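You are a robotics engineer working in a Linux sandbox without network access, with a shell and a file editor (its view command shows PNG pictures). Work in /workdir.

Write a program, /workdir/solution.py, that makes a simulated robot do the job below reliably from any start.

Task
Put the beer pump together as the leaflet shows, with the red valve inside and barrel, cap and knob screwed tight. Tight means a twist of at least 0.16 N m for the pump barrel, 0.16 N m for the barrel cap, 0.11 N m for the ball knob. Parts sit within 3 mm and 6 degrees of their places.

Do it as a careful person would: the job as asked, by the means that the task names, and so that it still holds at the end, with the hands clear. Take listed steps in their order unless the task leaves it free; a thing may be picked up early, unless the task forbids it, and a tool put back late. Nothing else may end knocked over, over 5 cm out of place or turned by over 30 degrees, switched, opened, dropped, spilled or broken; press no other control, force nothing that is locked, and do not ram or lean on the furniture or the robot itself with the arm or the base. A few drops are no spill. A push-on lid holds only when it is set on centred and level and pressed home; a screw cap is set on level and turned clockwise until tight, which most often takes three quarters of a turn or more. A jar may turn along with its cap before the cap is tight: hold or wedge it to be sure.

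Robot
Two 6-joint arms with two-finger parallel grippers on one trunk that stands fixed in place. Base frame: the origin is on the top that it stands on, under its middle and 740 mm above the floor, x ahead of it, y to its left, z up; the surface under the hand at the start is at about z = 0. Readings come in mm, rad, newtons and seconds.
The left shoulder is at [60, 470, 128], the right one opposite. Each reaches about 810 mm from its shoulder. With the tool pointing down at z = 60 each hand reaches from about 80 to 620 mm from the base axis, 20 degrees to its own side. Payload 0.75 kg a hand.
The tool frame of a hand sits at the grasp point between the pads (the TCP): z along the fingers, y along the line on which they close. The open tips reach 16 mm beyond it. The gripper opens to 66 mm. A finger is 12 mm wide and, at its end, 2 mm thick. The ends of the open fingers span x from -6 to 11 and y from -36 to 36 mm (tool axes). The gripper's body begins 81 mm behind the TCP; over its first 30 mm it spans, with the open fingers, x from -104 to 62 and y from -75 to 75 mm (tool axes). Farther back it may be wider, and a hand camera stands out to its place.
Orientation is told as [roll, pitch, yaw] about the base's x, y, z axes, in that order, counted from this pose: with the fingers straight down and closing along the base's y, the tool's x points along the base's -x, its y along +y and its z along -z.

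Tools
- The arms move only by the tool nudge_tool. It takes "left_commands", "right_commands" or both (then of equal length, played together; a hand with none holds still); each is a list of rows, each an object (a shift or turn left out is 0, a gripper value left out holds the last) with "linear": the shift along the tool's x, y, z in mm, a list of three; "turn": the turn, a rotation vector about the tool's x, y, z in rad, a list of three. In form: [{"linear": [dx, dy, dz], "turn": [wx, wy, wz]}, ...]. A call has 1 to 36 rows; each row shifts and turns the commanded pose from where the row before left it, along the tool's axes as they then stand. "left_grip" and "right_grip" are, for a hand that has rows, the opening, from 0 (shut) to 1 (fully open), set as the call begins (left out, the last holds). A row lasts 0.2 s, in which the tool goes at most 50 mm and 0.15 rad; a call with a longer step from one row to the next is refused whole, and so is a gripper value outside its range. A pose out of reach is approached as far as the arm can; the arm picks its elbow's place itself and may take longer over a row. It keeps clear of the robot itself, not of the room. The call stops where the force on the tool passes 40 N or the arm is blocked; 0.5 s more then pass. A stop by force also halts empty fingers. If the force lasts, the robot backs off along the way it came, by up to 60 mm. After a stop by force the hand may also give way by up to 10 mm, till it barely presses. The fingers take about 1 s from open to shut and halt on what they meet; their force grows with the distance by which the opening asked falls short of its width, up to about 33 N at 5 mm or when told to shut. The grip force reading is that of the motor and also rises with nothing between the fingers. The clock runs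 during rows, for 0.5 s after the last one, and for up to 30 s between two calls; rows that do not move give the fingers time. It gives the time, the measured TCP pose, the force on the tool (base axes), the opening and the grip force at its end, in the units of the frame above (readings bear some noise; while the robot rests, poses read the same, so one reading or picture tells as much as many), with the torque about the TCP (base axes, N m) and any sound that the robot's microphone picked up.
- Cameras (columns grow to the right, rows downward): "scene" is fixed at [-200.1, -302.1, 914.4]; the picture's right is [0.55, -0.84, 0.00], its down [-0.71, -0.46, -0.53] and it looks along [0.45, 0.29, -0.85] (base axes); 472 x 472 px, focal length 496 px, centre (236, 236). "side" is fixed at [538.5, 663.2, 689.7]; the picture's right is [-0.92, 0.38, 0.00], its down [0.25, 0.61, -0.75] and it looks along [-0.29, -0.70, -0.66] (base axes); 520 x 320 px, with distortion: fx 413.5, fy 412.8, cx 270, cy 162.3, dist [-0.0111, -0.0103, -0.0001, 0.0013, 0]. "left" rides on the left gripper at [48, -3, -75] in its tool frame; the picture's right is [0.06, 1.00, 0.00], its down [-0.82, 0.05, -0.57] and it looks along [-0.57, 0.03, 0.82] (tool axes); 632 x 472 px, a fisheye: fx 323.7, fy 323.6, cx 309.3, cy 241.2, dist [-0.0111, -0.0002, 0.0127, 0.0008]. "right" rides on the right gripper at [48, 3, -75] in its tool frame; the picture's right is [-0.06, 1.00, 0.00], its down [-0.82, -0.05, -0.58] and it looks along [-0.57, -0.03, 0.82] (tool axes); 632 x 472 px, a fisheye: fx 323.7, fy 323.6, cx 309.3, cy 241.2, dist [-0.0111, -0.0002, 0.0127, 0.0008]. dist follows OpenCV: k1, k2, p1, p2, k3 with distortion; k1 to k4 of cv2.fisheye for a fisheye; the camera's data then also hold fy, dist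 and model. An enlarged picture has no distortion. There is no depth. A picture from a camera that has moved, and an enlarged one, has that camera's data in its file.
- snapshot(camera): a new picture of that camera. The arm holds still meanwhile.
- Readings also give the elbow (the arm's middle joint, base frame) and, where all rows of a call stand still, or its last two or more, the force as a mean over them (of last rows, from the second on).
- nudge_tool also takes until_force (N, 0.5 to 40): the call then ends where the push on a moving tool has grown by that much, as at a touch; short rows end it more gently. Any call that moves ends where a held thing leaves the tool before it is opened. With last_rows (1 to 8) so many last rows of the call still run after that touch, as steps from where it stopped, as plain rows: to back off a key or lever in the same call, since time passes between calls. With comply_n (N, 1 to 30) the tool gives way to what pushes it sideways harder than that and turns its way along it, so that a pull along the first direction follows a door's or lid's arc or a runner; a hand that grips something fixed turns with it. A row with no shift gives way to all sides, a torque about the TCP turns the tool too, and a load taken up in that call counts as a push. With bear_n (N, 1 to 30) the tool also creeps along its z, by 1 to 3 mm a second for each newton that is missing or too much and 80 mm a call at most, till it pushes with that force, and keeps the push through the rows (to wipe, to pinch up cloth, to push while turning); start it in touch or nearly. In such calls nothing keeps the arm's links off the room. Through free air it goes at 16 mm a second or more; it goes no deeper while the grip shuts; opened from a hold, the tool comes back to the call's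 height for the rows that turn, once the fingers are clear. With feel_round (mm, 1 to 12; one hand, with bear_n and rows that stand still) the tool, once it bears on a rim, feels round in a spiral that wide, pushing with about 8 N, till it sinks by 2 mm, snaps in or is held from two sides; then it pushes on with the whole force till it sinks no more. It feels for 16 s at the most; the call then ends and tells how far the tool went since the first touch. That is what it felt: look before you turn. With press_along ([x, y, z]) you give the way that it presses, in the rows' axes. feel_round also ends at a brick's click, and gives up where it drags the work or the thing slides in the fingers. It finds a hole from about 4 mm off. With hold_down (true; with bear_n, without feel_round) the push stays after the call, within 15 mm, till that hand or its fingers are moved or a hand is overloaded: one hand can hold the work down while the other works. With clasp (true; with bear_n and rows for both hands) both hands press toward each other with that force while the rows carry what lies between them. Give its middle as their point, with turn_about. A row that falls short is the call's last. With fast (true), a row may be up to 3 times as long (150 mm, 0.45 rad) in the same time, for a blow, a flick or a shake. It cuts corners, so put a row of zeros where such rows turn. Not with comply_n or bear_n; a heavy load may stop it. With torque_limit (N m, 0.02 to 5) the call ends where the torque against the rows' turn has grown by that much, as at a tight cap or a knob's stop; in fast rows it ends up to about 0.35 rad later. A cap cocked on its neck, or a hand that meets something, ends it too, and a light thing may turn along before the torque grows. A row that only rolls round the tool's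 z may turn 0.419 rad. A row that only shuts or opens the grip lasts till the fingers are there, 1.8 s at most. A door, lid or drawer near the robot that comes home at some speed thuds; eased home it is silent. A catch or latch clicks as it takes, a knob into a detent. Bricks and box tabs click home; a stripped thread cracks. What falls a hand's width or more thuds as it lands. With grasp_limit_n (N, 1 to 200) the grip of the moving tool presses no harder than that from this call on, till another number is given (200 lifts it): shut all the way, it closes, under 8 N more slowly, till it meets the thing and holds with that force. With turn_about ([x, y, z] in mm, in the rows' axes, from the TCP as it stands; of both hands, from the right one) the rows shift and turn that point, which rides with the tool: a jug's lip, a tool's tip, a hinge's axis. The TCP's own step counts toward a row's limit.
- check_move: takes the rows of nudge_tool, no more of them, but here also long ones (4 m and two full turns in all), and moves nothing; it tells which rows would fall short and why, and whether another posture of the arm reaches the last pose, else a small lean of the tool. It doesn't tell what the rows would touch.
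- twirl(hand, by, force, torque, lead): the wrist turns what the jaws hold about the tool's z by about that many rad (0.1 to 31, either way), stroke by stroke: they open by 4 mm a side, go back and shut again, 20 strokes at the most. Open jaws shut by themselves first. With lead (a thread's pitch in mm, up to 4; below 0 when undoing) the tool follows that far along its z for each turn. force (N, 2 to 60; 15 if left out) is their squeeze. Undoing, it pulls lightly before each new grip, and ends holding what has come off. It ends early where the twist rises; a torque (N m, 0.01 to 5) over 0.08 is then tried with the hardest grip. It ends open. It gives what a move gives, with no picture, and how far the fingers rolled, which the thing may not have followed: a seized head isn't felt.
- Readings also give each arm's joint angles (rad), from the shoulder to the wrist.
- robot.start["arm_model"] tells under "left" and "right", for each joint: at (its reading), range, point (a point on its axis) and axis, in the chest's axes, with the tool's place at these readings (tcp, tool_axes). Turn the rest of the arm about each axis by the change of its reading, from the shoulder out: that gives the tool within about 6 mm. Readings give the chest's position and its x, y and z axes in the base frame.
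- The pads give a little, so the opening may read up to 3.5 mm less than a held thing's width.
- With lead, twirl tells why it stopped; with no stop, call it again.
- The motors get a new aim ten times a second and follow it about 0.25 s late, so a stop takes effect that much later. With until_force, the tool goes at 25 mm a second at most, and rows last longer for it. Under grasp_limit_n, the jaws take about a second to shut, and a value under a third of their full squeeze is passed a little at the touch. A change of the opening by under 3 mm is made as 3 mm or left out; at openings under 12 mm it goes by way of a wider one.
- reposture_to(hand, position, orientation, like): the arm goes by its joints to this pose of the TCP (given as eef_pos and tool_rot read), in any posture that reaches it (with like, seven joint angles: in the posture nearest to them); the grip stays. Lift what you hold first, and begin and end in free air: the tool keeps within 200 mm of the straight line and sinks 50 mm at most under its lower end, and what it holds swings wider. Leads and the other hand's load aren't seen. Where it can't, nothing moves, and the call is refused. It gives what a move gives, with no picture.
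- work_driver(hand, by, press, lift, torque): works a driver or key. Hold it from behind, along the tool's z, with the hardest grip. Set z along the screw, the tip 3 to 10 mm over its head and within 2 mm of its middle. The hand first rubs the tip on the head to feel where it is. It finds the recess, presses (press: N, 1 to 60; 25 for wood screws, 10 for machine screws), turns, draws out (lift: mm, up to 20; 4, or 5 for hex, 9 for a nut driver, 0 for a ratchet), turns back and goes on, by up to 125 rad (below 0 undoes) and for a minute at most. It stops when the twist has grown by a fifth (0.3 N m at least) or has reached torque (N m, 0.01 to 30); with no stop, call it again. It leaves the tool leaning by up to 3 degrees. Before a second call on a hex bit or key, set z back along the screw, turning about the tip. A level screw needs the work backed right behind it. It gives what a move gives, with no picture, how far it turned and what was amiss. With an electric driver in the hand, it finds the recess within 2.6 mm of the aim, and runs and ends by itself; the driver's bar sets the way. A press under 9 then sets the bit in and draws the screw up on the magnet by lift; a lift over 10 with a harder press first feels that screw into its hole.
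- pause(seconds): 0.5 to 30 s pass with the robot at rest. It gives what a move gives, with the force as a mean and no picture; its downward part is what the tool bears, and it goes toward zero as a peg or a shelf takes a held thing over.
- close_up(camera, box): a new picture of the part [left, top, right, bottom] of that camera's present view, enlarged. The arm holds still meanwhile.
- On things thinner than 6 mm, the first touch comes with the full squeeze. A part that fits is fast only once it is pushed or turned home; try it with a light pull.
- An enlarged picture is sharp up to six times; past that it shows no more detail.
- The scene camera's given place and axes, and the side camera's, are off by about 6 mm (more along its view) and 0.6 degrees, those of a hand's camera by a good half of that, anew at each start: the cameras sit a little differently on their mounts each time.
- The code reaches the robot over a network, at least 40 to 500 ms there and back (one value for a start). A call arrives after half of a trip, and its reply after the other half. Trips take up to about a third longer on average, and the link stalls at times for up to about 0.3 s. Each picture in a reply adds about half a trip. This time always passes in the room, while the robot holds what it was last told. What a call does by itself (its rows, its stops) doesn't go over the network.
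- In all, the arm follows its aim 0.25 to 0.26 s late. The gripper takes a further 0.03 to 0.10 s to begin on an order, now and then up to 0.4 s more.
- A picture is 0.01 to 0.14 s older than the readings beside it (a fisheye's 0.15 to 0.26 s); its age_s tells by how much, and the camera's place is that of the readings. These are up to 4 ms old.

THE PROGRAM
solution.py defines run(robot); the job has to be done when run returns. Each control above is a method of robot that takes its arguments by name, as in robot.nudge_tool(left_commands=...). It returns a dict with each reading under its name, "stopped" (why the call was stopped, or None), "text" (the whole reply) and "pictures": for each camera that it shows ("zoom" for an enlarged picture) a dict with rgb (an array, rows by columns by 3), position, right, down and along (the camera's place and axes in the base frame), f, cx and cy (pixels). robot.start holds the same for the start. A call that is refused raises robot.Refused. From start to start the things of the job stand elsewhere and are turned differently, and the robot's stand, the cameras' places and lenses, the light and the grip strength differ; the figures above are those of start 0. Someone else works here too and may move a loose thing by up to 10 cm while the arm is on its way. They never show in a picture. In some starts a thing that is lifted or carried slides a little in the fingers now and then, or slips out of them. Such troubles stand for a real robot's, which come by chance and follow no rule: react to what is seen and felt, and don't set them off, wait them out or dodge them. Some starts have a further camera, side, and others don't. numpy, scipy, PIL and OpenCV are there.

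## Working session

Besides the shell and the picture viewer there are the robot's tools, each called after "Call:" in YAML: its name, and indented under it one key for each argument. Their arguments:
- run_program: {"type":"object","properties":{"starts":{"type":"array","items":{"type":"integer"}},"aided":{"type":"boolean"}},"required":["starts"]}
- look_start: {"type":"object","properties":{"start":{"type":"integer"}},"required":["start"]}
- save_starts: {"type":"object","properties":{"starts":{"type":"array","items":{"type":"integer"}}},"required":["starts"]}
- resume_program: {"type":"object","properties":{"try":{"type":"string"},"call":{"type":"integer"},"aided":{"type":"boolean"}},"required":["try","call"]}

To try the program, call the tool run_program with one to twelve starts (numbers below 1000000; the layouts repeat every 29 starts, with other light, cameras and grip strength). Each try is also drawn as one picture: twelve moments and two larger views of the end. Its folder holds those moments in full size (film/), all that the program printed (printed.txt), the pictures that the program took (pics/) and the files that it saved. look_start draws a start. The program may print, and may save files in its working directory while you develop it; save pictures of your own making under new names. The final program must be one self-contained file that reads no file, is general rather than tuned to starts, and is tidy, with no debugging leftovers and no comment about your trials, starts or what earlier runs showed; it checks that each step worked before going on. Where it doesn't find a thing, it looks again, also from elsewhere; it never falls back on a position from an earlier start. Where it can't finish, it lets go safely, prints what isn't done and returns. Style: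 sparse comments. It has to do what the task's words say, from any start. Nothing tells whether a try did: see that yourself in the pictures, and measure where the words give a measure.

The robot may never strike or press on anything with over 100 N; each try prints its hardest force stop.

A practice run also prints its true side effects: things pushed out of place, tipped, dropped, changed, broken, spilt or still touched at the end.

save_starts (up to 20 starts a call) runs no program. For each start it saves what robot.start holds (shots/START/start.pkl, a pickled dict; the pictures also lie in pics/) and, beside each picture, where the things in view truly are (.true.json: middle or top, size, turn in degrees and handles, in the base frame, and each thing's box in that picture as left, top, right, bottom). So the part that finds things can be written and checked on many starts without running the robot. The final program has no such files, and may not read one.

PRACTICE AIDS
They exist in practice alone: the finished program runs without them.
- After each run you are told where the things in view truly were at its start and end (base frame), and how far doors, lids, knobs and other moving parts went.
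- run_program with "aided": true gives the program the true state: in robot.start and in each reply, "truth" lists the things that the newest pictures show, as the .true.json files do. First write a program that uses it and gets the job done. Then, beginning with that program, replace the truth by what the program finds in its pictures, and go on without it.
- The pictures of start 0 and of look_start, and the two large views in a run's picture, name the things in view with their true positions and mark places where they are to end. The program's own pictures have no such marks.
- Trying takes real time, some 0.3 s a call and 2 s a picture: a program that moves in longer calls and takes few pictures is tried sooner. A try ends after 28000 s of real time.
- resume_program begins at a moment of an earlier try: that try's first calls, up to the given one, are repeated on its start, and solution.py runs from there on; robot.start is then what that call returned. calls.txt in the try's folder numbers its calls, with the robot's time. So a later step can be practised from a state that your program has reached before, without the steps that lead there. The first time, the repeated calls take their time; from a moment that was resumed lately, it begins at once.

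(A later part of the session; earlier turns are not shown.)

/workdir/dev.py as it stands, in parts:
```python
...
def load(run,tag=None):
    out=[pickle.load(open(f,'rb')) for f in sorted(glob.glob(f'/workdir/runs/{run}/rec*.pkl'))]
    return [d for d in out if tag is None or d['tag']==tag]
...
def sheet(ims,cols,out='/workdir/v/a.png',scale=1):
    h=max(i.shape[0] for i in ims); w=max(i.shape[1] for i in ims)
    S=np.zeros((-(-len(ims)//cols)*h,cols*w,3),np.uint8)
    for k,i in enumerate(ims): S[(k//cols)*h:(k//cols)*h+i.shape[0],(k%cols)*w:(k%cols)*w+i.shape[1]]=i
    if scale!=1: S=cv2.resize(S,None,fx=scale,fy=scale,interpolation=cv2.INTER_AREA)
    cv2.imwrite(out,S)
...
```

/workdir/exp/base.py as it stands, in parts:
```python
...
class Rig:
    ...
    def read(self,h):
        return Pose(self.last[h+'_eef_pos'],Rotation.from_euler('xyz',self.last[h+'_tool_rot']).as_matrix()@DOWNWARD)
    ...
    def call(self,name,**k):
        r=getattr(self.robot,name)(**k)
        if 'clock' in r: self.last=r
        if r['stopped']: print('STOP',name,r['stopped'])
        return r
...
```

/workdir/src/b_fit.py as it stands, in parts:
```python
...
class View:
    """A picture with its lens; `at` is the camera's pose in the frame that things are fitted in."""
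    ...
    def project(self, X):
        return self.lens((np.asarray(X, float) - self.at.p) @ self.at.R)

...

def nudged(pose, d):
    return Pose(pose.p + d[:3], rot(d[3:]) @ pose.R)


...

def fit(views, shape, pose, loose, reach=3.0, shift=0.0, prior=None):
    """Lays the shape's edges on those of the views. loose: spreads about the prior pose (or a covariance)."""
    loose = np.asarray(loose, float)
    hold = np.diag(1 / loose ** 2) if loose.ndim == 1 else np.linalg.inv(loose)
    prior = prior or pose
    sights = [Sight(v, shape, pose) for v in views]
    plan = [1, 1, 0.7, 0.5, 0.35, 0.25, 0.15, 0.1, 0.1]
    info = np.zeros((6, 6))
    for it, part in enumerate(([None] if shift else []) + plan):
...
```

```bash
cd /workdir; cat > src/a_kin.py <<'E'
"""Assembles the beer pump: valve, barrel, plunger, cap and knob, in the leaflet's order."""
import cv2
import numpy as np
from scipy.optimize import least_squares
from scipy.spatial.transform import Rotation


class Trouble(Exception):
    """A step didn't work out; the caller may look again and retry."""


# ---------------------------------------------------------------- geometry

UP = np.array([0.0, 0.0, 1.0])
DOWNWARD = np.diag([-1.0, 1.0, -1.0])


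def vec(*a):
    return np.array(a, float)


def norm(v):
    return float(np.linalg.norm(v))


def unit(v):
    v = np.asarray(v, float)
    return v / (np.linalg.norm(v, axis=-1, keepdims=True) + 1e-12)


def rot(v):
    return cv2.Rodrigues(np.asarray(v, float))[0]


def rotvec(R):
    return Rotation.from_matrix(R).as_rotvec()


def heading(a):
    return vec(np.cos(a), np.sin(a), 0.0)


def bearing(v):
    return float(np.arctan2(v[1], v[0]))


def wrap(a):
    return (a + np.pi) % (2 * np.pi) - np.pi


def angle(a, b):
    return float(np.arccos(np.clip(unit(a) @ unit(b), -1, 1)))


def swing(a, b):
    """The smallest rotation that takes direction a to direction b."""
    a, b = unit(a), unit(b)
    c = np.cross(a, b)
    if norm(c) < 1e-9 and a @ b < 0:
        return rot(np.pi * unit(np.cross(a, vec(1, 0, 0) if abs(a[2]) > 0.5 else UP)))
    return rot(unit(c) * np.arctan2(norm(c), a @ b))


class Pose:
    def __init__(self, p=(0, 0, 0), R=None):
        self.p = np.array(p, float)
        self.R = np.eye(3) if R is None else np.array(R, float)

    def __matmul__(self, o):
        return Pose(self.p + self.R @ o.p, self.R @ o.R)

    def __call__(self, x):
        return np.asarray(x, float) @ self.R.T + self.p

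    def inv(self):
        return Pose(-self.R.T @ self.p, self.R.T)

    def moved(self, d):
        return Pose(self.p + d, self.R)

    def at(self, height):
        return self.p + height * self.R[:, 2]

    @property
    def z(self):
        return self.R[:, 2]


def nudged(pose, d):
    return Pose(pose.p + d[:3], rot(d[3:]) @ pose.R)


def offset(pose, base):
    return np.r_[pose.p - base.p, rotvec(pose.R @ base.R.T)]


def tool_axes(yaw, lean=0.0):
    """Fingers down, the camera looking toward yaw; lean tips the fingers toward yaw as well."""
    return rot(UP * yaw) @ rot([0, -lean, 0]) @ DOWNWARD


# ---------------------------------------------------------------- an arm's joints

SIDE = {"left": 1.0, "right": -1.0}
UPPER, FORE, HAND, CRANK = 305.85, 300.0, 199.7, 0.1958
Q_LOW = vec(-3.05, -1.81, 0.04, -3.05, 0.25, -3.05)
Q_HIGH = vec(3.05, 1.22, 3.10, 3.05, 2.19, 3.05)


def shoulder(hand):
    return vec(60.0, 470.0 * SIDE[hand], 128.0)


def about(axis, a):
    R = np.zeros(np.shape(a) + (3, 3))
    i, j = (axis + 1) % 3, (axis + 2) % 3
    R[..., axis, axis] = 1
    R[..., i, i] = R[..., j, j] = np.cos(a)
    R[..., j, i] = np.sin(a)
    R[..., i, j] = -np.sin(a)
    return R


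def chain(hand, q):
    """For one posture or many: the tool's place and axes, the elbow, the wrist and the joints' axes."""
    s = -SIDE[hand]
    R0 = about(2, s * q[..., 0])
    elbow = shoulder(hand) + UPPER * (R0 @ about(1, q[..., 1] + CRANK))[..., 2]
    R1 = R0 @ about(1, q[..., 1] + q[..., 2]) @ about(2, s * q[..., 3])
    wrist = elbow + FORE * R1[..., 2]
    R = R1 @ about(1, q[..., 4]) @ about(2, s * q[..., 5])
    axes = np.stack([s * R0[..., 2], R0[..., 1], R0[..., 1], s * R1[..., 2], R1[..., 1], s * R[..., 2]], -2)
    return wrist + HAND * R[..., 2], R, elbow, wrist, axes


def forward(hand, q):
    return Pose(*chain(hand, np.asarray(q, float))[:2])


def gravity(hand, q):
    """Roughly the torque of the arm's weight about each joint (N m)."""
    p, R, elbow, wrist, axes = chain(hand, q)
    masses = ((1.0, elbow, 2), (0.9, wrist, 3), (0.7, p + R @ vec(-15, 0, -100), 6))
    origins = np.stack([p * 0 + shoulder(hand)] * 2 + [elbow] + [wrist] * 3, -2)
    return sum(-9.81e-3 * m * np.cross(axes, x[..., None, :] - origins)[..., 2] * (np.arange(6) < n)
               for m, x, n in masses)


def inverse(hand, pose, flipped=False):
    """The elbow-up posture for a pose; None where the arm is too short."""
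    s = -SIDE[hand]
    w = pose.p - HAND * pose.z - shoulder(hand)
    d = norm(w)
    if not 100 < d < UPPER + FORE - 0.2:
        return None
    head, dip = bearing(w), np.arctan2(norm(w[:2]), w[2])
    a = dip - np.arccos((UPPER ** 2 + d * d - FORE ** 2) / (2 * UPPER * d))
    b = dip + np.arccos((FORE ** 2 + d * d - UPPER ** 2) / (2 * FORE * d))
    M = (about(2, head) @ about(1, b)).T @ pose.R
    f = -1 if flipped else 1
    return vec(s * head, a - CRANK, b - a + CRANK, s * np.arctan2(f * M[1, 2], f * M[0, 2]),
               f * np.arccos(np.clip(M[2, 2], -1, 1)), s * np.arctan2(f * M[2, 1], -f * M[2, 0]))


def within(q, margin=0.07):
    return q is not None and bool(np.all(q > Q_LOW + margin) and np.all(q < Q_HIGH - margin) and q[2] > 0.33 + 2 * margin)

E
python3 - <<'E'
s=open('/workdir/src/b_fit.py').read()
a=s.index('def nudged'); b=s.index('def fit(')
s=s[:a]+s[b:]
open('/workdir/src/b_fit.py','w').write(s)
E
cat > src/d_arm.py <<'E'

# ---------------------------------------------------------------- the arms

MOUNT = {"left": Pose([48, -3, -74.5], rot([-0.4905, -0.4612, 1.4597])),
         "right": Pose([48, 3, -74.5], rot([-0.4687, -0.4979, 1.5745]))}
# What may differ between the readings and the true arm: joint zeros, give under weight, camera mount, foot.
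ERROR_SPREAD = vec(0.025, 0.02, 0.02, 0.06, 0.045, 0.045, 0.001, 0.0015, 0.01, 0.01,
                   2.5, 2.5, 2.5, 0.005, 0.005, 0.005, 2.5, 2.5, 1.5, 0.002, 0.002)
FRICTION = vec(5.5, 8.5, 7.5, 2.3, 2.7, 4.5) * 1e-3
SAG = vec(0, 2.5, 3.6, 0, 0, 0) * 1e-3
OPENING = 66.0


def true_joints(hand, errors, q):
    return q + errors[:6] + np.r_[0, errors[6:10], 0] * gravity(hand, q)


def foot(hand, errors):
    R = rot(np.r_[errors[19:21], 0])
    return Pose(shoulder(hand) - R @ shoulder(hand) + errors[16:19], R)


def true_cameras(hand, errors, q):
    p, R = chain(hand, true_joints(hand, errors, q))[:2]
    F, M = foot(hand, errors), nudged(MOUNT[hand], errors[10:16])
    return F(p + R @ M.p), F.R @ R @ M.R


def hand_balls(width):
    """Balls (x, y, z, radius in the tool frame) that cover a hand; the first ten are the fingers."""
    finger = [(2, 3, 9, 6), (2, 6, -4, 9), (2, 10, -21, 13), (0, 16, -44, 19), (0, 15, -68, 20)]
    return np.array([(x, s * (width / 2 + y), z, r) for x, y, z, r in finger for s in (1, -1)]
                    + [(x, y, -100, 22) for x in (-18, 18) for y in (-56, -19, 19, 56)]
                    + [(48, 0, -80, 17), (-48, 0, -115, 26), (-82, 0, -108, 31), (0, 0, -150, 42), (0, 0, -200, 48)])


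def finger_corners(width, s):
    y = width / 2
    return np.array([(x, s * (y + dy), z) for x, dy, z in FINGER])


FINGER = [(-3, -1, 17), (7, -1, 17), (-3, 3, 17), (7, 3, 17), (-12, -1, -8), (12, -1, -8),
          (-16, -1, -82), (16, -1, -82), (-16, 38, -48), (16, 38, -48), (-16, 38, -82), (16, 38, -82)]


class Arm:
    def __init__(self, job, hand):
        self.job, self.hand = job, hand
        self.errors = np.zeros(len(ERROR_SPREAD))
        self.slack = np.zeros(6)
        self.held = None
        self.update(job.robot.start)
        self.resync()

    def update(self, reply):
        h = self.hand
        R = Rotation.from_euler("xyz", reply[h + "_tool_rot"]).as_matrix() @ DOWNWARD
        self.read = Pose(reply[h + "_eef_pos"], R)
        self.q = self.joints_of(self.read, np.delete(reply[h + "_joint angles"], 2))
        self.width = float(reply[h + "_grip_width"])
        self.force = vec(*reply.get(h + "_mean force", reply[h + "_ft_force"]))

    def joints_of(self, read, near):
        q = inverse(self.hand, read, near[4] < 0)
        return q if q is not None and np.abs(q - near).max() < 0.15 else np.array(near, float)

    def resync(self):
        self.aim_q = self.q - SAG * gravity(self.hand, self.q)
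        self.aim = forward(self.hand, self.aim_q)
        self.slack[:] = 0

    def pose_at(self, q):
        return foot(self.hand, self.errors) @ forward(self.hand, true_joints(self.hand, self.errors, q))

    @property
    def pose(self):
        return self.pose_at(self.q)

    @property
    def mount(self):
        return nudged(MOUNT[self.hand], self.errors[10:16])

    def solve(self, pose, margin=0.07):
        """The joint readings at which the tool truly has this pose; None if out of reach."""
        t = inverse(self.hand, foot(self.hand, self.errors).inv() @ pose)
        if t is None:
            return None
        q = 2 * t - true_joints(self.hand, self.errors, t)
        q += t - true_joints(self.hand, self.errors, q)
        return q if within(q, margin) else None

    def balls(self, Q, width=None, load=True):
        """Balls that cover the arm and its load, at each of these postures."""
        p, R, elbow, wrist, _ = chain(self.hand, true_joints(self.hand, self.errors, np.atleast_2d(Q)))
        B = hand_balls(self.width if width is None else width)
        if self.held and load:
            part, grip = self.held
            B = np.r_[B, np.c_[grip(part.balls[:, :3]), part.balls[:, 3]]]
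        links = [wrist + t * (elbow - wrist) for t in (0.15, 0.3, 0.47, 0.64, 0.82, 1)]
        links += [elbow + t * (shoulder(self.hand) - elbow) for t in (0.2, 0.4, 0.6)]
        X = np.concatenate([p[:, None] + B[:, :3] @ R.transpose(0, 2, 1), np.stack(links, 1)], 1)
        return foot(self.hand, self.errors)(X), np.r_[B[:, 3], 50, 44, 32, 32, 34, 44, 38, 34, 34]

    def room(self, Q, skip=(), width=None, load=True, floor=True):
        """How far the arm stays from everything at each posture (mm)."""
        return self.job.clearance(self, *self.balls(Q, width, load), skip, floor)

    # ---- moving

    def command(self, poses, grip=None, **options):
        rows, at = [], self.aim
        for pose in poses:
            d = at.inv() @ pose
            rows.append({"linear": d.p.tolist(), "turn": rotvec(d.R).tolist()})
            at = pose
        options[self.hand + "_commands"] = rows
        if grip is not None:
            options[self.hand + "_grip"] = float(np.clip(grip / OPENING, 0, 1))
        reply = self.job.call("nudge_tool", **options)
        self.aim = at
        self.aim_q = self.joints_of(at, self.q)
        if reply["stopped"] or norm(at.p - self.read.p) > 60:
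            self.resync()
        return reply

    def aims(self, path, step, ease):
        """Rows for a path of postures, each led by as much as friction and weight hold the joints back."""
        path = np.array([self.q] + list(path))
        P, R = chain(self.hand, path)[:2]
        cost = np.maximum(np.linalg.norm(np.diff(P, axis=0), axis=1) / step, np.abs(np.diff(path, axis=0)).max(1) / 0.22)
        turn = np.linalg.norm(Rotation.from_matrix(R[1:] @ R[:-1].transpose(0, 2, 1)).as_rotvec(), axis=1)
        length = np.r_[0, np.cumsum(np.maximum(cost, turn / min(0.115, step / 200)) + 1e-9)]
        pace = np.ones(int(np.ceil(length[-1] + (1.0 if ease and length[-1] > 0.6 else 0))))
        if ease and len(pace) > 1:
            pace[[0, -1]] = 0.5
        marks = np.cumsum(pace) / pace.sum() * length[-1]
        Q = np.stack([np.interp(marks, length, path[:, j]) for j in range(6)], 1)
        out, joint, lead = [], self.q.copy(), np.zeros(6)
        for q in Q:
            moving = np.abs(q - joint) > 0.0007
            lead = np.where(moving, np.sign(q - joint), lead)
            joint = np.where(moving, q, joint)
            out.append(q + FRICTION * lead - SAG * gravity(self.hand, q) + self.slack)
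        poses, at = [], self.aim
        for q in out:
            d = offset(forward(self.hand, q), at)
            n = int(max(norm(d[:3]) / 48, norm(d[3:]) / 0.147)) + 1
            poses += [nudged(at, d * (k + 1) / n) for k in range(n)]
            at = poses[-1]
        return poses, lead

    def follow(self, path, step=36.0, grip=None, ease=True, learn=True, **options):
        poses, lead = self.aims(path, step, ease)
        for k in range(0, len(poses), 36):
            reply = self.command(poses[k:k + 36], grip, **options)
            if reply["stopped"]:
                return reply
        miss = path[-1] - self.q
        if learn and np.abs(miss).max() > 0.06:
            self.resync()
        elif learn:
            self.slack += 0.55 * miss * np.abs(lead)
            if np.abs(self.slack).max() > 0.03:
                self.aim_q = self.aim_q - self.slack
                self.aim = forward(self.hand, self.aim_q)
                self.slack[:] = 0
        return reply

    def straight(self, a, b):
        d = offset(b, a)
        n = int(max(norm(d[:3]) / 8, norm(d[3:]) / 0.04)) + 1
        path = [self.solve(nudged(a, d * (k + 1) / n), 0.01) for k in range(n)]
        return None if any(q is None for q in path) else path

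    def line(self, pose, step=25.0, **options):
        path = self.straight(self.pose, pose)
        if path is None:
            raise Trouble("the %s arm can't reach" % self.hand)
        return self.follow(path, step, **options)

    def settle(self, pose, tolerance=0.7, point=(0, 0, 0), tries=6):
        """Corrects until that point of the tool is in its place; height counts for less."""
        for k in range(tries + 1):
            miss = (pose(point) - self.pose(point)) * (1, 1, 0.4)
            if norm(miss) < tolerance * (1 + 0.1 * k) and norm(offset(pose, self.pose)[3:]) < 0.02:
                return True
            if k < tries:
                self.line(pose, ease=False)
        return False

    def route(self, goal, skip=(), want=22.0):
        """A clear way through joint space, or None."""
        ends = self.room([self.q, goal], skip)

        def leg(a, b):
            return a + np.linspace(0, 1, int(np.abs(b - a).max() / 0.025) + 2)[:, None] * (b - a)

        def clear(a, b):
            Q = leg(a, b)
            need = np.minimum(want, np.minimum(ends[0] - 1.5 + 35 * np.abs(Q - self.q).max(1),
                                               ends[1] - 1.5 + 35 * np.abs(Q - goal).max(1)))
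            return bool(np.all(self.room(Q, skip) >= need))

        def raised(q, by):
            pose = self.pose_at(q)
            return self.solve(pose.moved(UP * by + 0.25 * by * (shoulder(self.hand) - pose.p) * (1, 1, 0) / 500))

        ways = [[self.q, goal]]
        for a, b in ((0, 60), (60, 0), (60, 60), (0, 140), (140, 0), (140, 140), (220, 0), (0, 220), (220, 220)):
            ways.append([self.q] + [raised(q, h) for q, h in ((self.q, a), (goal, b)) if h] + [goal])
        way = next((w for w in ways if all(q is not None for q in w) and all(map(clear, w, w[1:]))), None)
        way = way or self.search(goal, clear)
        return way and list(np.concatenate([leg(a, b)[1:] for a, b in zip(way, way[1:])]))

    def search(self, goal, clear):
        rng = self.job.rng
        low = np.maximum(np.minimum(self.q, goal) - vec(0.7, 0.9, 0.9, 0.6, 0.7, 1.0), Q_LOW + 0.1)
        high = np.minimum(np.maximum(self.q, goal) + vec(0.7, 0.4, 0.5, 0.6, 0.7, 1.0), Q_HIGH - 0.1)
        trees = [[[self.q]], [[goal]]]
        for k in range(900):
            grow, other = trees[k % 2], trees[1 - k % 2]
            to = rng.uniform(low, high)
            branch = min(grow, key=lambda w: norm(w[-1] - to))
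            to = branch[-1] + (to - branch[-1]) * min(1, rng.uniform(0.1, 0.7) / norm(to - branch[-1]))
            if not within(to) or not clear(branch[-1], to):
                continue
            grow.append(branch + [to])
            near = min(other, key=lambda w: norm(w[-1] - to))
            if clear(to, near[-1]):
                way = grow[-1] + near[::-1] if k % 2 == 0 else near + grow[-1][::-1]
                short = [way.pop(0)]
                while way:
                    j = max(i for i in range(len(way)) if i == 0 or clear(short[-1], way[i]))
                    short.append(way[j])
                    way = way[j + 1:]
                return short
        return None

    def go(self, pose, skip=(), step=36.0, grip=None):
        goal = pose if isinstance(pose, np.ndarray) else self.solve(pose)
        if goal is None:
            raise Trouble("the %s arm can't reach" % self.hand)
        for _ in range(3):
            path = self.route(goal, skip) or self.route(goal, skip, 10.0)
            if not path:
                raise Trouble("the %s arm has no clear way" % self.hand)
            reply = self.follow(path, step, grip)
            if self.held and self.width < 0.6 * self.held[0].thinnest:
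                raise Trouble("the %s slipped out" % self.held[0].name)
            if not reply["stopped"] and np.abs(goal - self.q).max() < 0.05:
                return
        raise Trouble("the %s arm doesn't get there" % self.hand)

    def grip(self, width, **options):
        return self.command([self.aim], width, **options)

    # ---- looking

    def prepared(self, pic):
        view = View(pic)
        view.q = self.joints_of(view.told @ MOUNT[self.hand].inv(), self.q)
        view.arm = self
        view.at = self.pose_at(view.q) @ self.mount
        tool = view.at @ self.mount.inv()
        for s in (1, -1):
            cover(view, tool(finger_corners(self.width, s)))
        return view

    def snapshot(self):
        return self.prepared(self.job.call("snapshot", camera=self.hand)["pictures"][self.hand])

    def lens_view(self, pose=None):
        """The plain picture's geometry with the tool at a pose, for planning a look."""
        return View(self.job.robot.start["pictures"][self.hand], (pose or self.pose) @ self.mount)

    def close_up(self, points, spare):
        lens = self.lens_view()
        px = lens.project((np.atleast_2d(points)[:, None] + spare * np.r_[np.eye(3), -np.eye(3)]).reshape(-1, 3))
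        size = vec(lens.w, lens.h)
        half = np.maximum((px.max(0) - px.min(0)) / 2, 35)
        middle = np.clip((px.max(0) + px.min(0)) / 2, 35, size - 35)
        box = np.r_[np.maximum(middle - half, 0), np.minimum(middle + half, size)]
        return self.prepared(self.job.call("close_up", camera=self.hand, box=[int(x) for x in box])["pictures"]["zoom"])


def cover(view, corners):
    """Marks as hidden what a convex thing with these corners covers."""
    i, j = np.triu_indices(len(corners), 1)
    t = np.linspace(0, 1, 9)[:, None, None]
    X = (corners[i] * t + corners[j] * (1 - t)).reshape(-1, 3)
    X = X[(X - view.at.p) @ view.at.z > 4]
    if len(X) > 2:
        hull = cv2.convexHull(np.clip(view.project(X), -2e4, 2e4).astype(np.int32))
        cv2.fillConvexPoly(view.hidden, hull, 1)


class Calibration:
    """Works out both arms' errors from their cameras' sights of the pump body standing on the table."""

    def __init__(self, arms):
        self.arms = list(arms)
        self.stands, self.sights = [], []

    def new_stand(self, pose):
        self.stands.append(vec(pose.p[0], pose.p[1], bearing(pose.R[:, 0])))

    @property
    def body(self):
        x, y, yaw = self.stands[-1]
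        return Pose([x, y, 0], about(2, yaw))

    def add(self, view, found):
        spread = np.linalg.inv(4 * found.info + 1e-9 * np.eye(6)) + np.diag(np.repeat([0.2, 0.001], 3) ** 2)
        weight = np.linalg.cholesky(np.linalg.inv(spread)).T
        self.sights.append((view.arm, view.q, len(self.stands) - 1, view.at.inv() @ found.pose, weight))
        return self.solve()

    def solve(self):
        n = len(ERROR_SPREAD)
        before = np.array(self.stands)

        def misses(x):
            stands = before + x[2 * n:].reshape(-1, 3) * (10, 10, 0.1)
            out = np.zeros((len(self.sights), 6))
            for k, arm in enumerate(self.arms):
                own = [i for i, s in enumerate(self.sights) if s[0] is arm]
                if own:
                    _, q, stand, seen, weight = zip(*(self.sights[i] for i in own))
                    p, R = true_cameras(arm.hand, x[k * n:k * n + n] * ERROR_SPREAD, np.array(q))
                    at = stands[list(stand)]
                    shift = p + np.einsum("nij,nj->ni", R, [s.p for s in seen]) - at * (1, 1, 0)
                    turn = rotvec(R @ np.array([s.R for s in seen]) @ about(2, -at[:, 2]))
                    out[own] = np.einsum("nij,nj->ni", np.array(weight), np.c_[shift, turn])
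            return out

        def residuals(x):
            m = misses(x)
            m = m / (1 + (m * m).sum(1, keepdims=True) / 60) ** 0.3
            # The tool's place is read nearly right in the middle of the work space.
            level = [(foot(a.hand, e) @ forward(a.hand, true_joints(a.hand, e, q))).p - forward(a.hand, q).p
                     for a, e, q in zip(self.arms, x[:2 * n].reshape(2, n) * ERROR_SPREAD, [MIDDLE] * 2)]
            return np.r_[m.ravel(), x[:2 * n], 0.1 * x[2 * n:], np.ravel(level) / 7]

        start = np.r_[np.concatenate([a.errors / ERROR_SPREAD for a in self.arms]), np.zeros(before.size)]
        x = least_squares(residuals, start, method="lm", max_nfev=15 * len(start)).x
        for k, arm in enumerate(self.arms):
            arm.errors = x[k * n:k * n + n] * ERROR_SPREAD
        self.stands = list(before + x[2 * n:].reshape(-1, 3) * (10, 10, 0.1))
        return np.linalg.norm(misses(x), axis=1)


MIDDLE = vec(1.0, 0.3, 1.4, 0.0, 1.45, 0.9)

E
cat > /tmp/t.py <<'E'
exec(open('/workdir/dev.py').read())
from scipy.optimize import lsq_linear
A={j:[] for j in range(6)}
for f in sorted(glob.glob('runs/008*/fr.pkl')):
    O=pickle.load(open(f,'rb'))
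    for b in (0,29,58):
      for h in SIDE:
        for k,s in [(2,1),(4,-1),(6,-1),(8,1),(14,-1),(16,-1),(24,1),(26,1),(28,1)]:
            c,q=O[b+k][h][:2]; g=gravity(h,q)
            for j in range(6): A[j].append((c[j]-q[j],-g[j],s,s*abs(g[j])))
for j in range(6):
    a=np.array(A[j]); X=np.c_[a[:,1:],np.ones(len(a))]; w=np.linalg.lstsq(X,a[:,0],rcond=None)[0]; print(j,w*1e3,np.std(a[:,0]-X@w)*1e3,a[:,1].min(),a[:,1].max())
# fingers overlay
D=load('007_start20'); ims=[]
class J: pass
for k in (15,16,17,18):
    d=D[k]; v=View(d['pic']); tool=v.at@nudged(MOUNT['right'],vec(-1.5,.6,.5,.007,.005,0)).inv()
    for s in (1,-1): cover(v,tool(finger_corners(d['read']['right_grip_width'],s)))
    im=(255*(v.rgb[...,::-1]/255.)**0.6).astype(np.uint8).copy()
    cv2.drawContours(im,cv2.findContours(v.hidden,1,1)[0],-1,(0,255,255),1); ims.append(im)
    for x in ((0,0,0),(0,33,0),(0,33,16),(0,-33,16),(0,0,16)): cv2.circle(im,tuple(v.project(tool(x)).astype(int).tolist()),3,(0,0,255),-1)
sheet(ims,2)
E
python3 /tmp/t.py
```

```text
0 [0.   4.85 0.   0.35] 3.3337638804330947 -0.0 -0.0
1 [2.28 2.16 1.18 0.75] 2.769188090605942 -7.567105564677424 -1.9210597276800399
2 [ 1.98  3.01  0.87 -1.64] 3.981519963297926 -4.836727635655093 -4.2252031354588855
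3 [-14.82   1.46  43.16   0.35] 2.18038021382015 -0.038172314439550235 0.04482173278823574
4 [-3.34  2.96 -1.92  0.15] 3.0072691338683297 -0.2066443343464723 0.029644399752596598
5 [ 132.77    5.22 -183.83    0.03] 3.669254128397667 -0.0070944259048139335 0.008152219508210207
```

View /workdir/v/a.png

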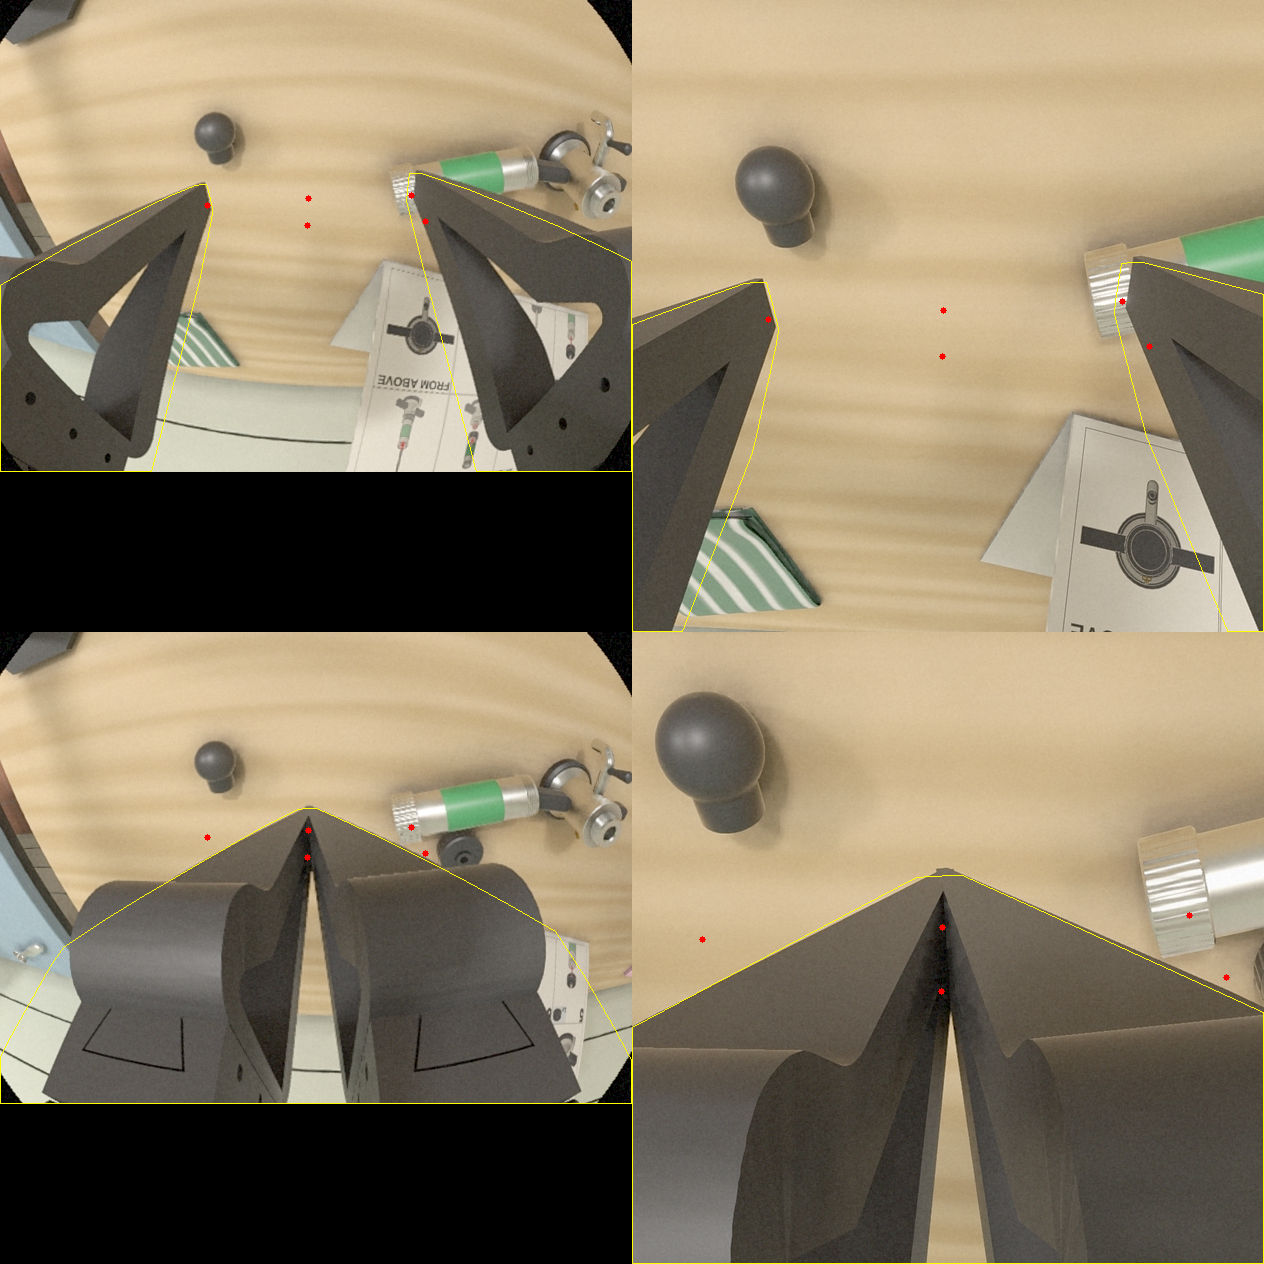

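```bash
cd /workdir && ls -la . src exp runs && cat src/a_kin.py
```

```text
.:
total 56
drwxr-xr-x  9 agent agent 4096 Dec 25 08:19 .
drwxr-xr-x 22 root  root  4096 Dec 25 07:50 ..
-rw-r--r--  1 agent agent 3014 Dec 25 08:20 dev.py
drwxr-xr-x  2 agent agent 4096 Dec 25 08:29 exp
drwxr-xr-x  2 agent agent 4096 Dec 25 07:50 pics
drwxr-xr-x 12 agent agent 4096 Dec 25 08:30 runs
-rw-r--r--  1 agent agent  553 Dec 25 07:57 sheet.py
drwxr-xr-x 31 agent agent 4096 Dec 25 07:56 shots
-rw-r--r--  1 agent agent 8206 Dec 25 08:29 solution.py
drwxr-xr-x  2 agent agent 4096 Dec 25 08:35 src
drwxr-xr-x  3 agent agent 4096 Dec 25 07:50 start0
drwxr-xr-x  2 agent agent 4096 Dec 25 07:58 v

exp:
total 180
drwxr-xr-x 2 agent agent   4096 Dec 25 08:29 .
drwxr-xr-x 9 agent agent   4096 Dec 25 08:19 ..
-rw-r--r-- 1 agent agent   3466 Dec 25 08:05 base.py
-rw-r--r-- 1 agent agent 154178 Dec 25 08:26 cal1.pkl
-rw-r--r-- 1 agent agent   1077 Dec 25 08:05 e1.py
-rw-r--r-- 1 agent agent   1987 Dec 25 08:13 e2.py
-rw-r--r-- 1 agent agent   1245 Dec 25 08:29 e3.py
-rw-r--r-- 1 agent agent    778 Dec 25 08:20 shapes0.py

runs:
total 48
drwxr-xr-x 12 agent agent 4096 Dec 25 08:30 .
drwxr-xr-x  9 agent agent 4096 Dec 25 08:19 ..
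drwxr-xr-x  4 agent agent 4096 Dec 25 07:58 003_start0
drwxr-xr-x  4 agent agent 4096 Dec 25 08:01 004_start0
drwxr-xr-x  4 agent agent 4096 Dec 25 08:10 005_start16
drwxr-xr-x  4 agent agent 4096 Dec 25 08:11 005_start20
drwxr-xr-x  4 agent agent 4096 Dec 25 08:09 005_start9
drwxr-xr-x  4 agent agent 4096 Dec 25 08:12 006_start20
drwxr-xr-x  4 agent agent 4096 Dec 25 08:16 007_start20
drwxr-xr-x  4 agent agent 4096 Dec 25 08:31 008_start20
drwxr-xr-x  4 agent agent 4096 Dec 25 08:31 008_start38
drwxr-xr-x  4 agent agent 4096 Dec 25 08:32 008_start74

src:
total 52
drwxr-xr-x 2 agent agent  4096 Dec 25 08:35 .
drwxr-xr-x 9 agent agent  4096 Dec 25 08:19 ..
-rw-r--r-- 1 agent agent  4933 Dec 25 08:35 a_kin.py
-rw-r--r-- 1 agent agent 13783 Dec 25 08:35 b_fit.py
-rw-r--r-- 1 agent agent   757 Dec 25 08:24 c_shapes.py
-rw-r--r-- 1 agent agent 16169 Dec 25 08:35 d_arm.py
"""Assembles the beer pump: valve, barrel, plunger, cap and knob, in the leaflet's order."""
import cv2
import numpy as np
from scipy.optimize import least_squares
from scipy.spatial.transform import Rotation


class Trouble(Exception):
    """A step didn't work out; the caller may look again and retry."""


# ---------------------------------------------------------------- geometry

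UP = np.array([0.0, 0.0, 1.0])
DOWNWARD = np.diag([-1.0, 1.0, -1.0])


def vec(*a):
    return np.array(a, float)


def norm(v):
    return float(np.linalg.norm(v))


def unit(v):
    v = np.asarray(v, float)
    return v / (np.linalg.norm(v, axis=-1, keepdims=True) + 1e-12)


def rot(v):
    return cv2.Rodrigues(np.asarray(v, float))[0]


def rotvec(R):
    return Rotation.from_matrix(R).as_rotvec()


def heading(a):
    return vec(np.cos(a), np.sin(a), 0.0)


def bearing(v):
    return float(np.arctan2(v[1], v[0]))


def wrap(a):
    return (a + np.pi) % (2 * np.pi) - np.pi


def angle(a, b):
    return float(np.arccos(np.clip(unit(a) @ unit(b), -1, 1)))


def swing(a, b):
    """The smallest rotation that takes direction a to direction b."""
    a, b = unit(a), unit(b)
    c = np.cross(a, b)
    if norm(c) < 1e-9 and a @ b < 0:
        return rot(np.pi * unit(np.cross(a, vec(1, 0, 0) if abs(a[2]) > 0.5 else UP)))
    return rot(unit(c) * np.arctan2(norm(c), a @ b))


class Pose:
    def __init__(self, p=(0, 0, 0), R=None):
        self.p = np.array(p, float)
        self.R = np.eye(3) if R is None else np.array(R, float)

    def __matmul__(self, o):
        return Pose(self.p + self.R @ o.p, self.R @ o.R)

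    def __call__(self, x):
        return np.asarray(x, float) @ self.R.T + self.p

    def inv(self):
        return Pose(-self.R.T @ self.p, self.R.T)

    def moved(self, d):
        return Pose(self.p + d, self.R)

    def at(self, height):
        return self.p + height * self.R[:, 2]

    @property
    def z(self):
        return self.R[:, 2]


def nudged(pose, d):
    return Pose(pose.p + d[:3], rot(d[3:]) @ pose.R)


def offset(pose, base):
    return np.r_[pose.p - base.p, rotvec(pose.R @ base.R.T)]


def tool_axes(yaw, lean=0.0):
    """Fingers down, the camera looking toward yaw; lean tips the fingers toward yaw as well."""
    return rot(UP * yaw) @ rot([0, -lean, 0]) @ DOWNWARD


# ---------------------------------------------------------------- an arm's joints

SIDE = {"left": 1.0, "right": -1.0}
UPPER, FORE, HAND, CRANK = 305.85, 300.0, 199.7, 0.1958
Q_LOW = vec(-3.05, -1.81, 0.04, -3.05, 0.25, -3.05)
Q_HIGH = vec(3.05, 1.22, 3.10, 3.05, 2.19, 3.05)


def shoulder(hand):
    return vec(60.0, 470.0 * SIDE[hand], 128.0)


def about(axis, a):
    R = np.zeros(np.shape(a) + (3, 3))
    i, j = (axis + 1) % 3, (axis + 2) % 3
    R[..., axis, axis] = 1
    R[..., i, i] = R[..., j, j] = np.cos(a)
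    R[..., j, i] = np.sin(a)
    R[..., i, j] = -np.sin(a)
    return R


def chain(hand, q):
    """For one posture or many: the tool's place and axes, the elbow, the wrist and the joints' axes."""
    s = -SIDE[hand]
    R0 = about(2, s * q[..., 0])
    elbow = shoulder(hand) + UPPER * (R0 @ about(1, q[..., 1] + CRANK))[..., 2]
    R1 = R0 @ about(1, q[..., 1] + q[..., 2]) @ about(2, s * q[..., 3])
    wrist = elbow + FORE * R1[..., 2]
    R = R1 @ about(1, q[..., 4]) @ about(2, s * q[..., 5])
    axes = np.stack([s * R0[..., 2], R0[..., 1], R0[..., 1], s * R1[..., 2], R1[..., 1], s * R[..., 2]], -2)
    return wrist + HAND * R[..., 2], R, elbow, wrist, axes


def forward(hand, q):
    return Pose(*chain(hand, np.asarray(q, float))[:2])


def gravity(hand, q):
    """Roughly the torque of the arm's weight about each joint (N m)."""
    p, R, elbow, wrist, axes = chain(hand, q)
    masses = ((1.0, elbow, 2), (0.9, wrist, 3), (0.7, p + R @ vec(-15, 0, -100), 6))
    origins = np.stack([p * 0 + shoulder(hand)] * 2 + [elbow] + [wrist] * 3, -2)
    return sum(-9.81e-3 * m * np.cross(axes, x[..., None, :] - origins)[..., 2] * (np.arange(6) < n)
               for m, x, n in masses)


def inverse(hand, pose, flipped=False):
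    """The elbow-up posture for a pose; None where the arm is too short."""
    s = -SIDE[hand]
    w = pose.p - HAND * pose.z - shoulder(hand)
    d = norm(w)
    if not 100 < d < UPPER + FORE - 0.2:
        return None
    head, dip = bearing(w), np.arctan2(norm(w[:2]), w[2])
    a = dip - np.arccos((UPPER ** 2 + d * d - FORE ** 2) / (2 * UPPER * d))
    b = dip + np.arccos((FORE ** 2 + d * d - UPPER ** 2) / (2 * FORE * d))
    M = (about(2, head) @ about(1, b)).T @ pose.R
    f = -1 if flipped else 1
    return vec(s * head, a - CRANK, b - a + CRANK, s * np.arctan2(f * M[1, 2], f * M[0, 2]),
               f * np.arccos(np.clip(M[2, 2], -1, 1)), s * np.arctan2(f * M[2, 1], -f * M[2, 0]))


def within(q, margin=0.07):
    return q is not None and bool(np.all(q > Q_LOW + margin) and np.all(q < Q_HIGH - margin) and q[2] > 0.33 + 2 * margin)
```

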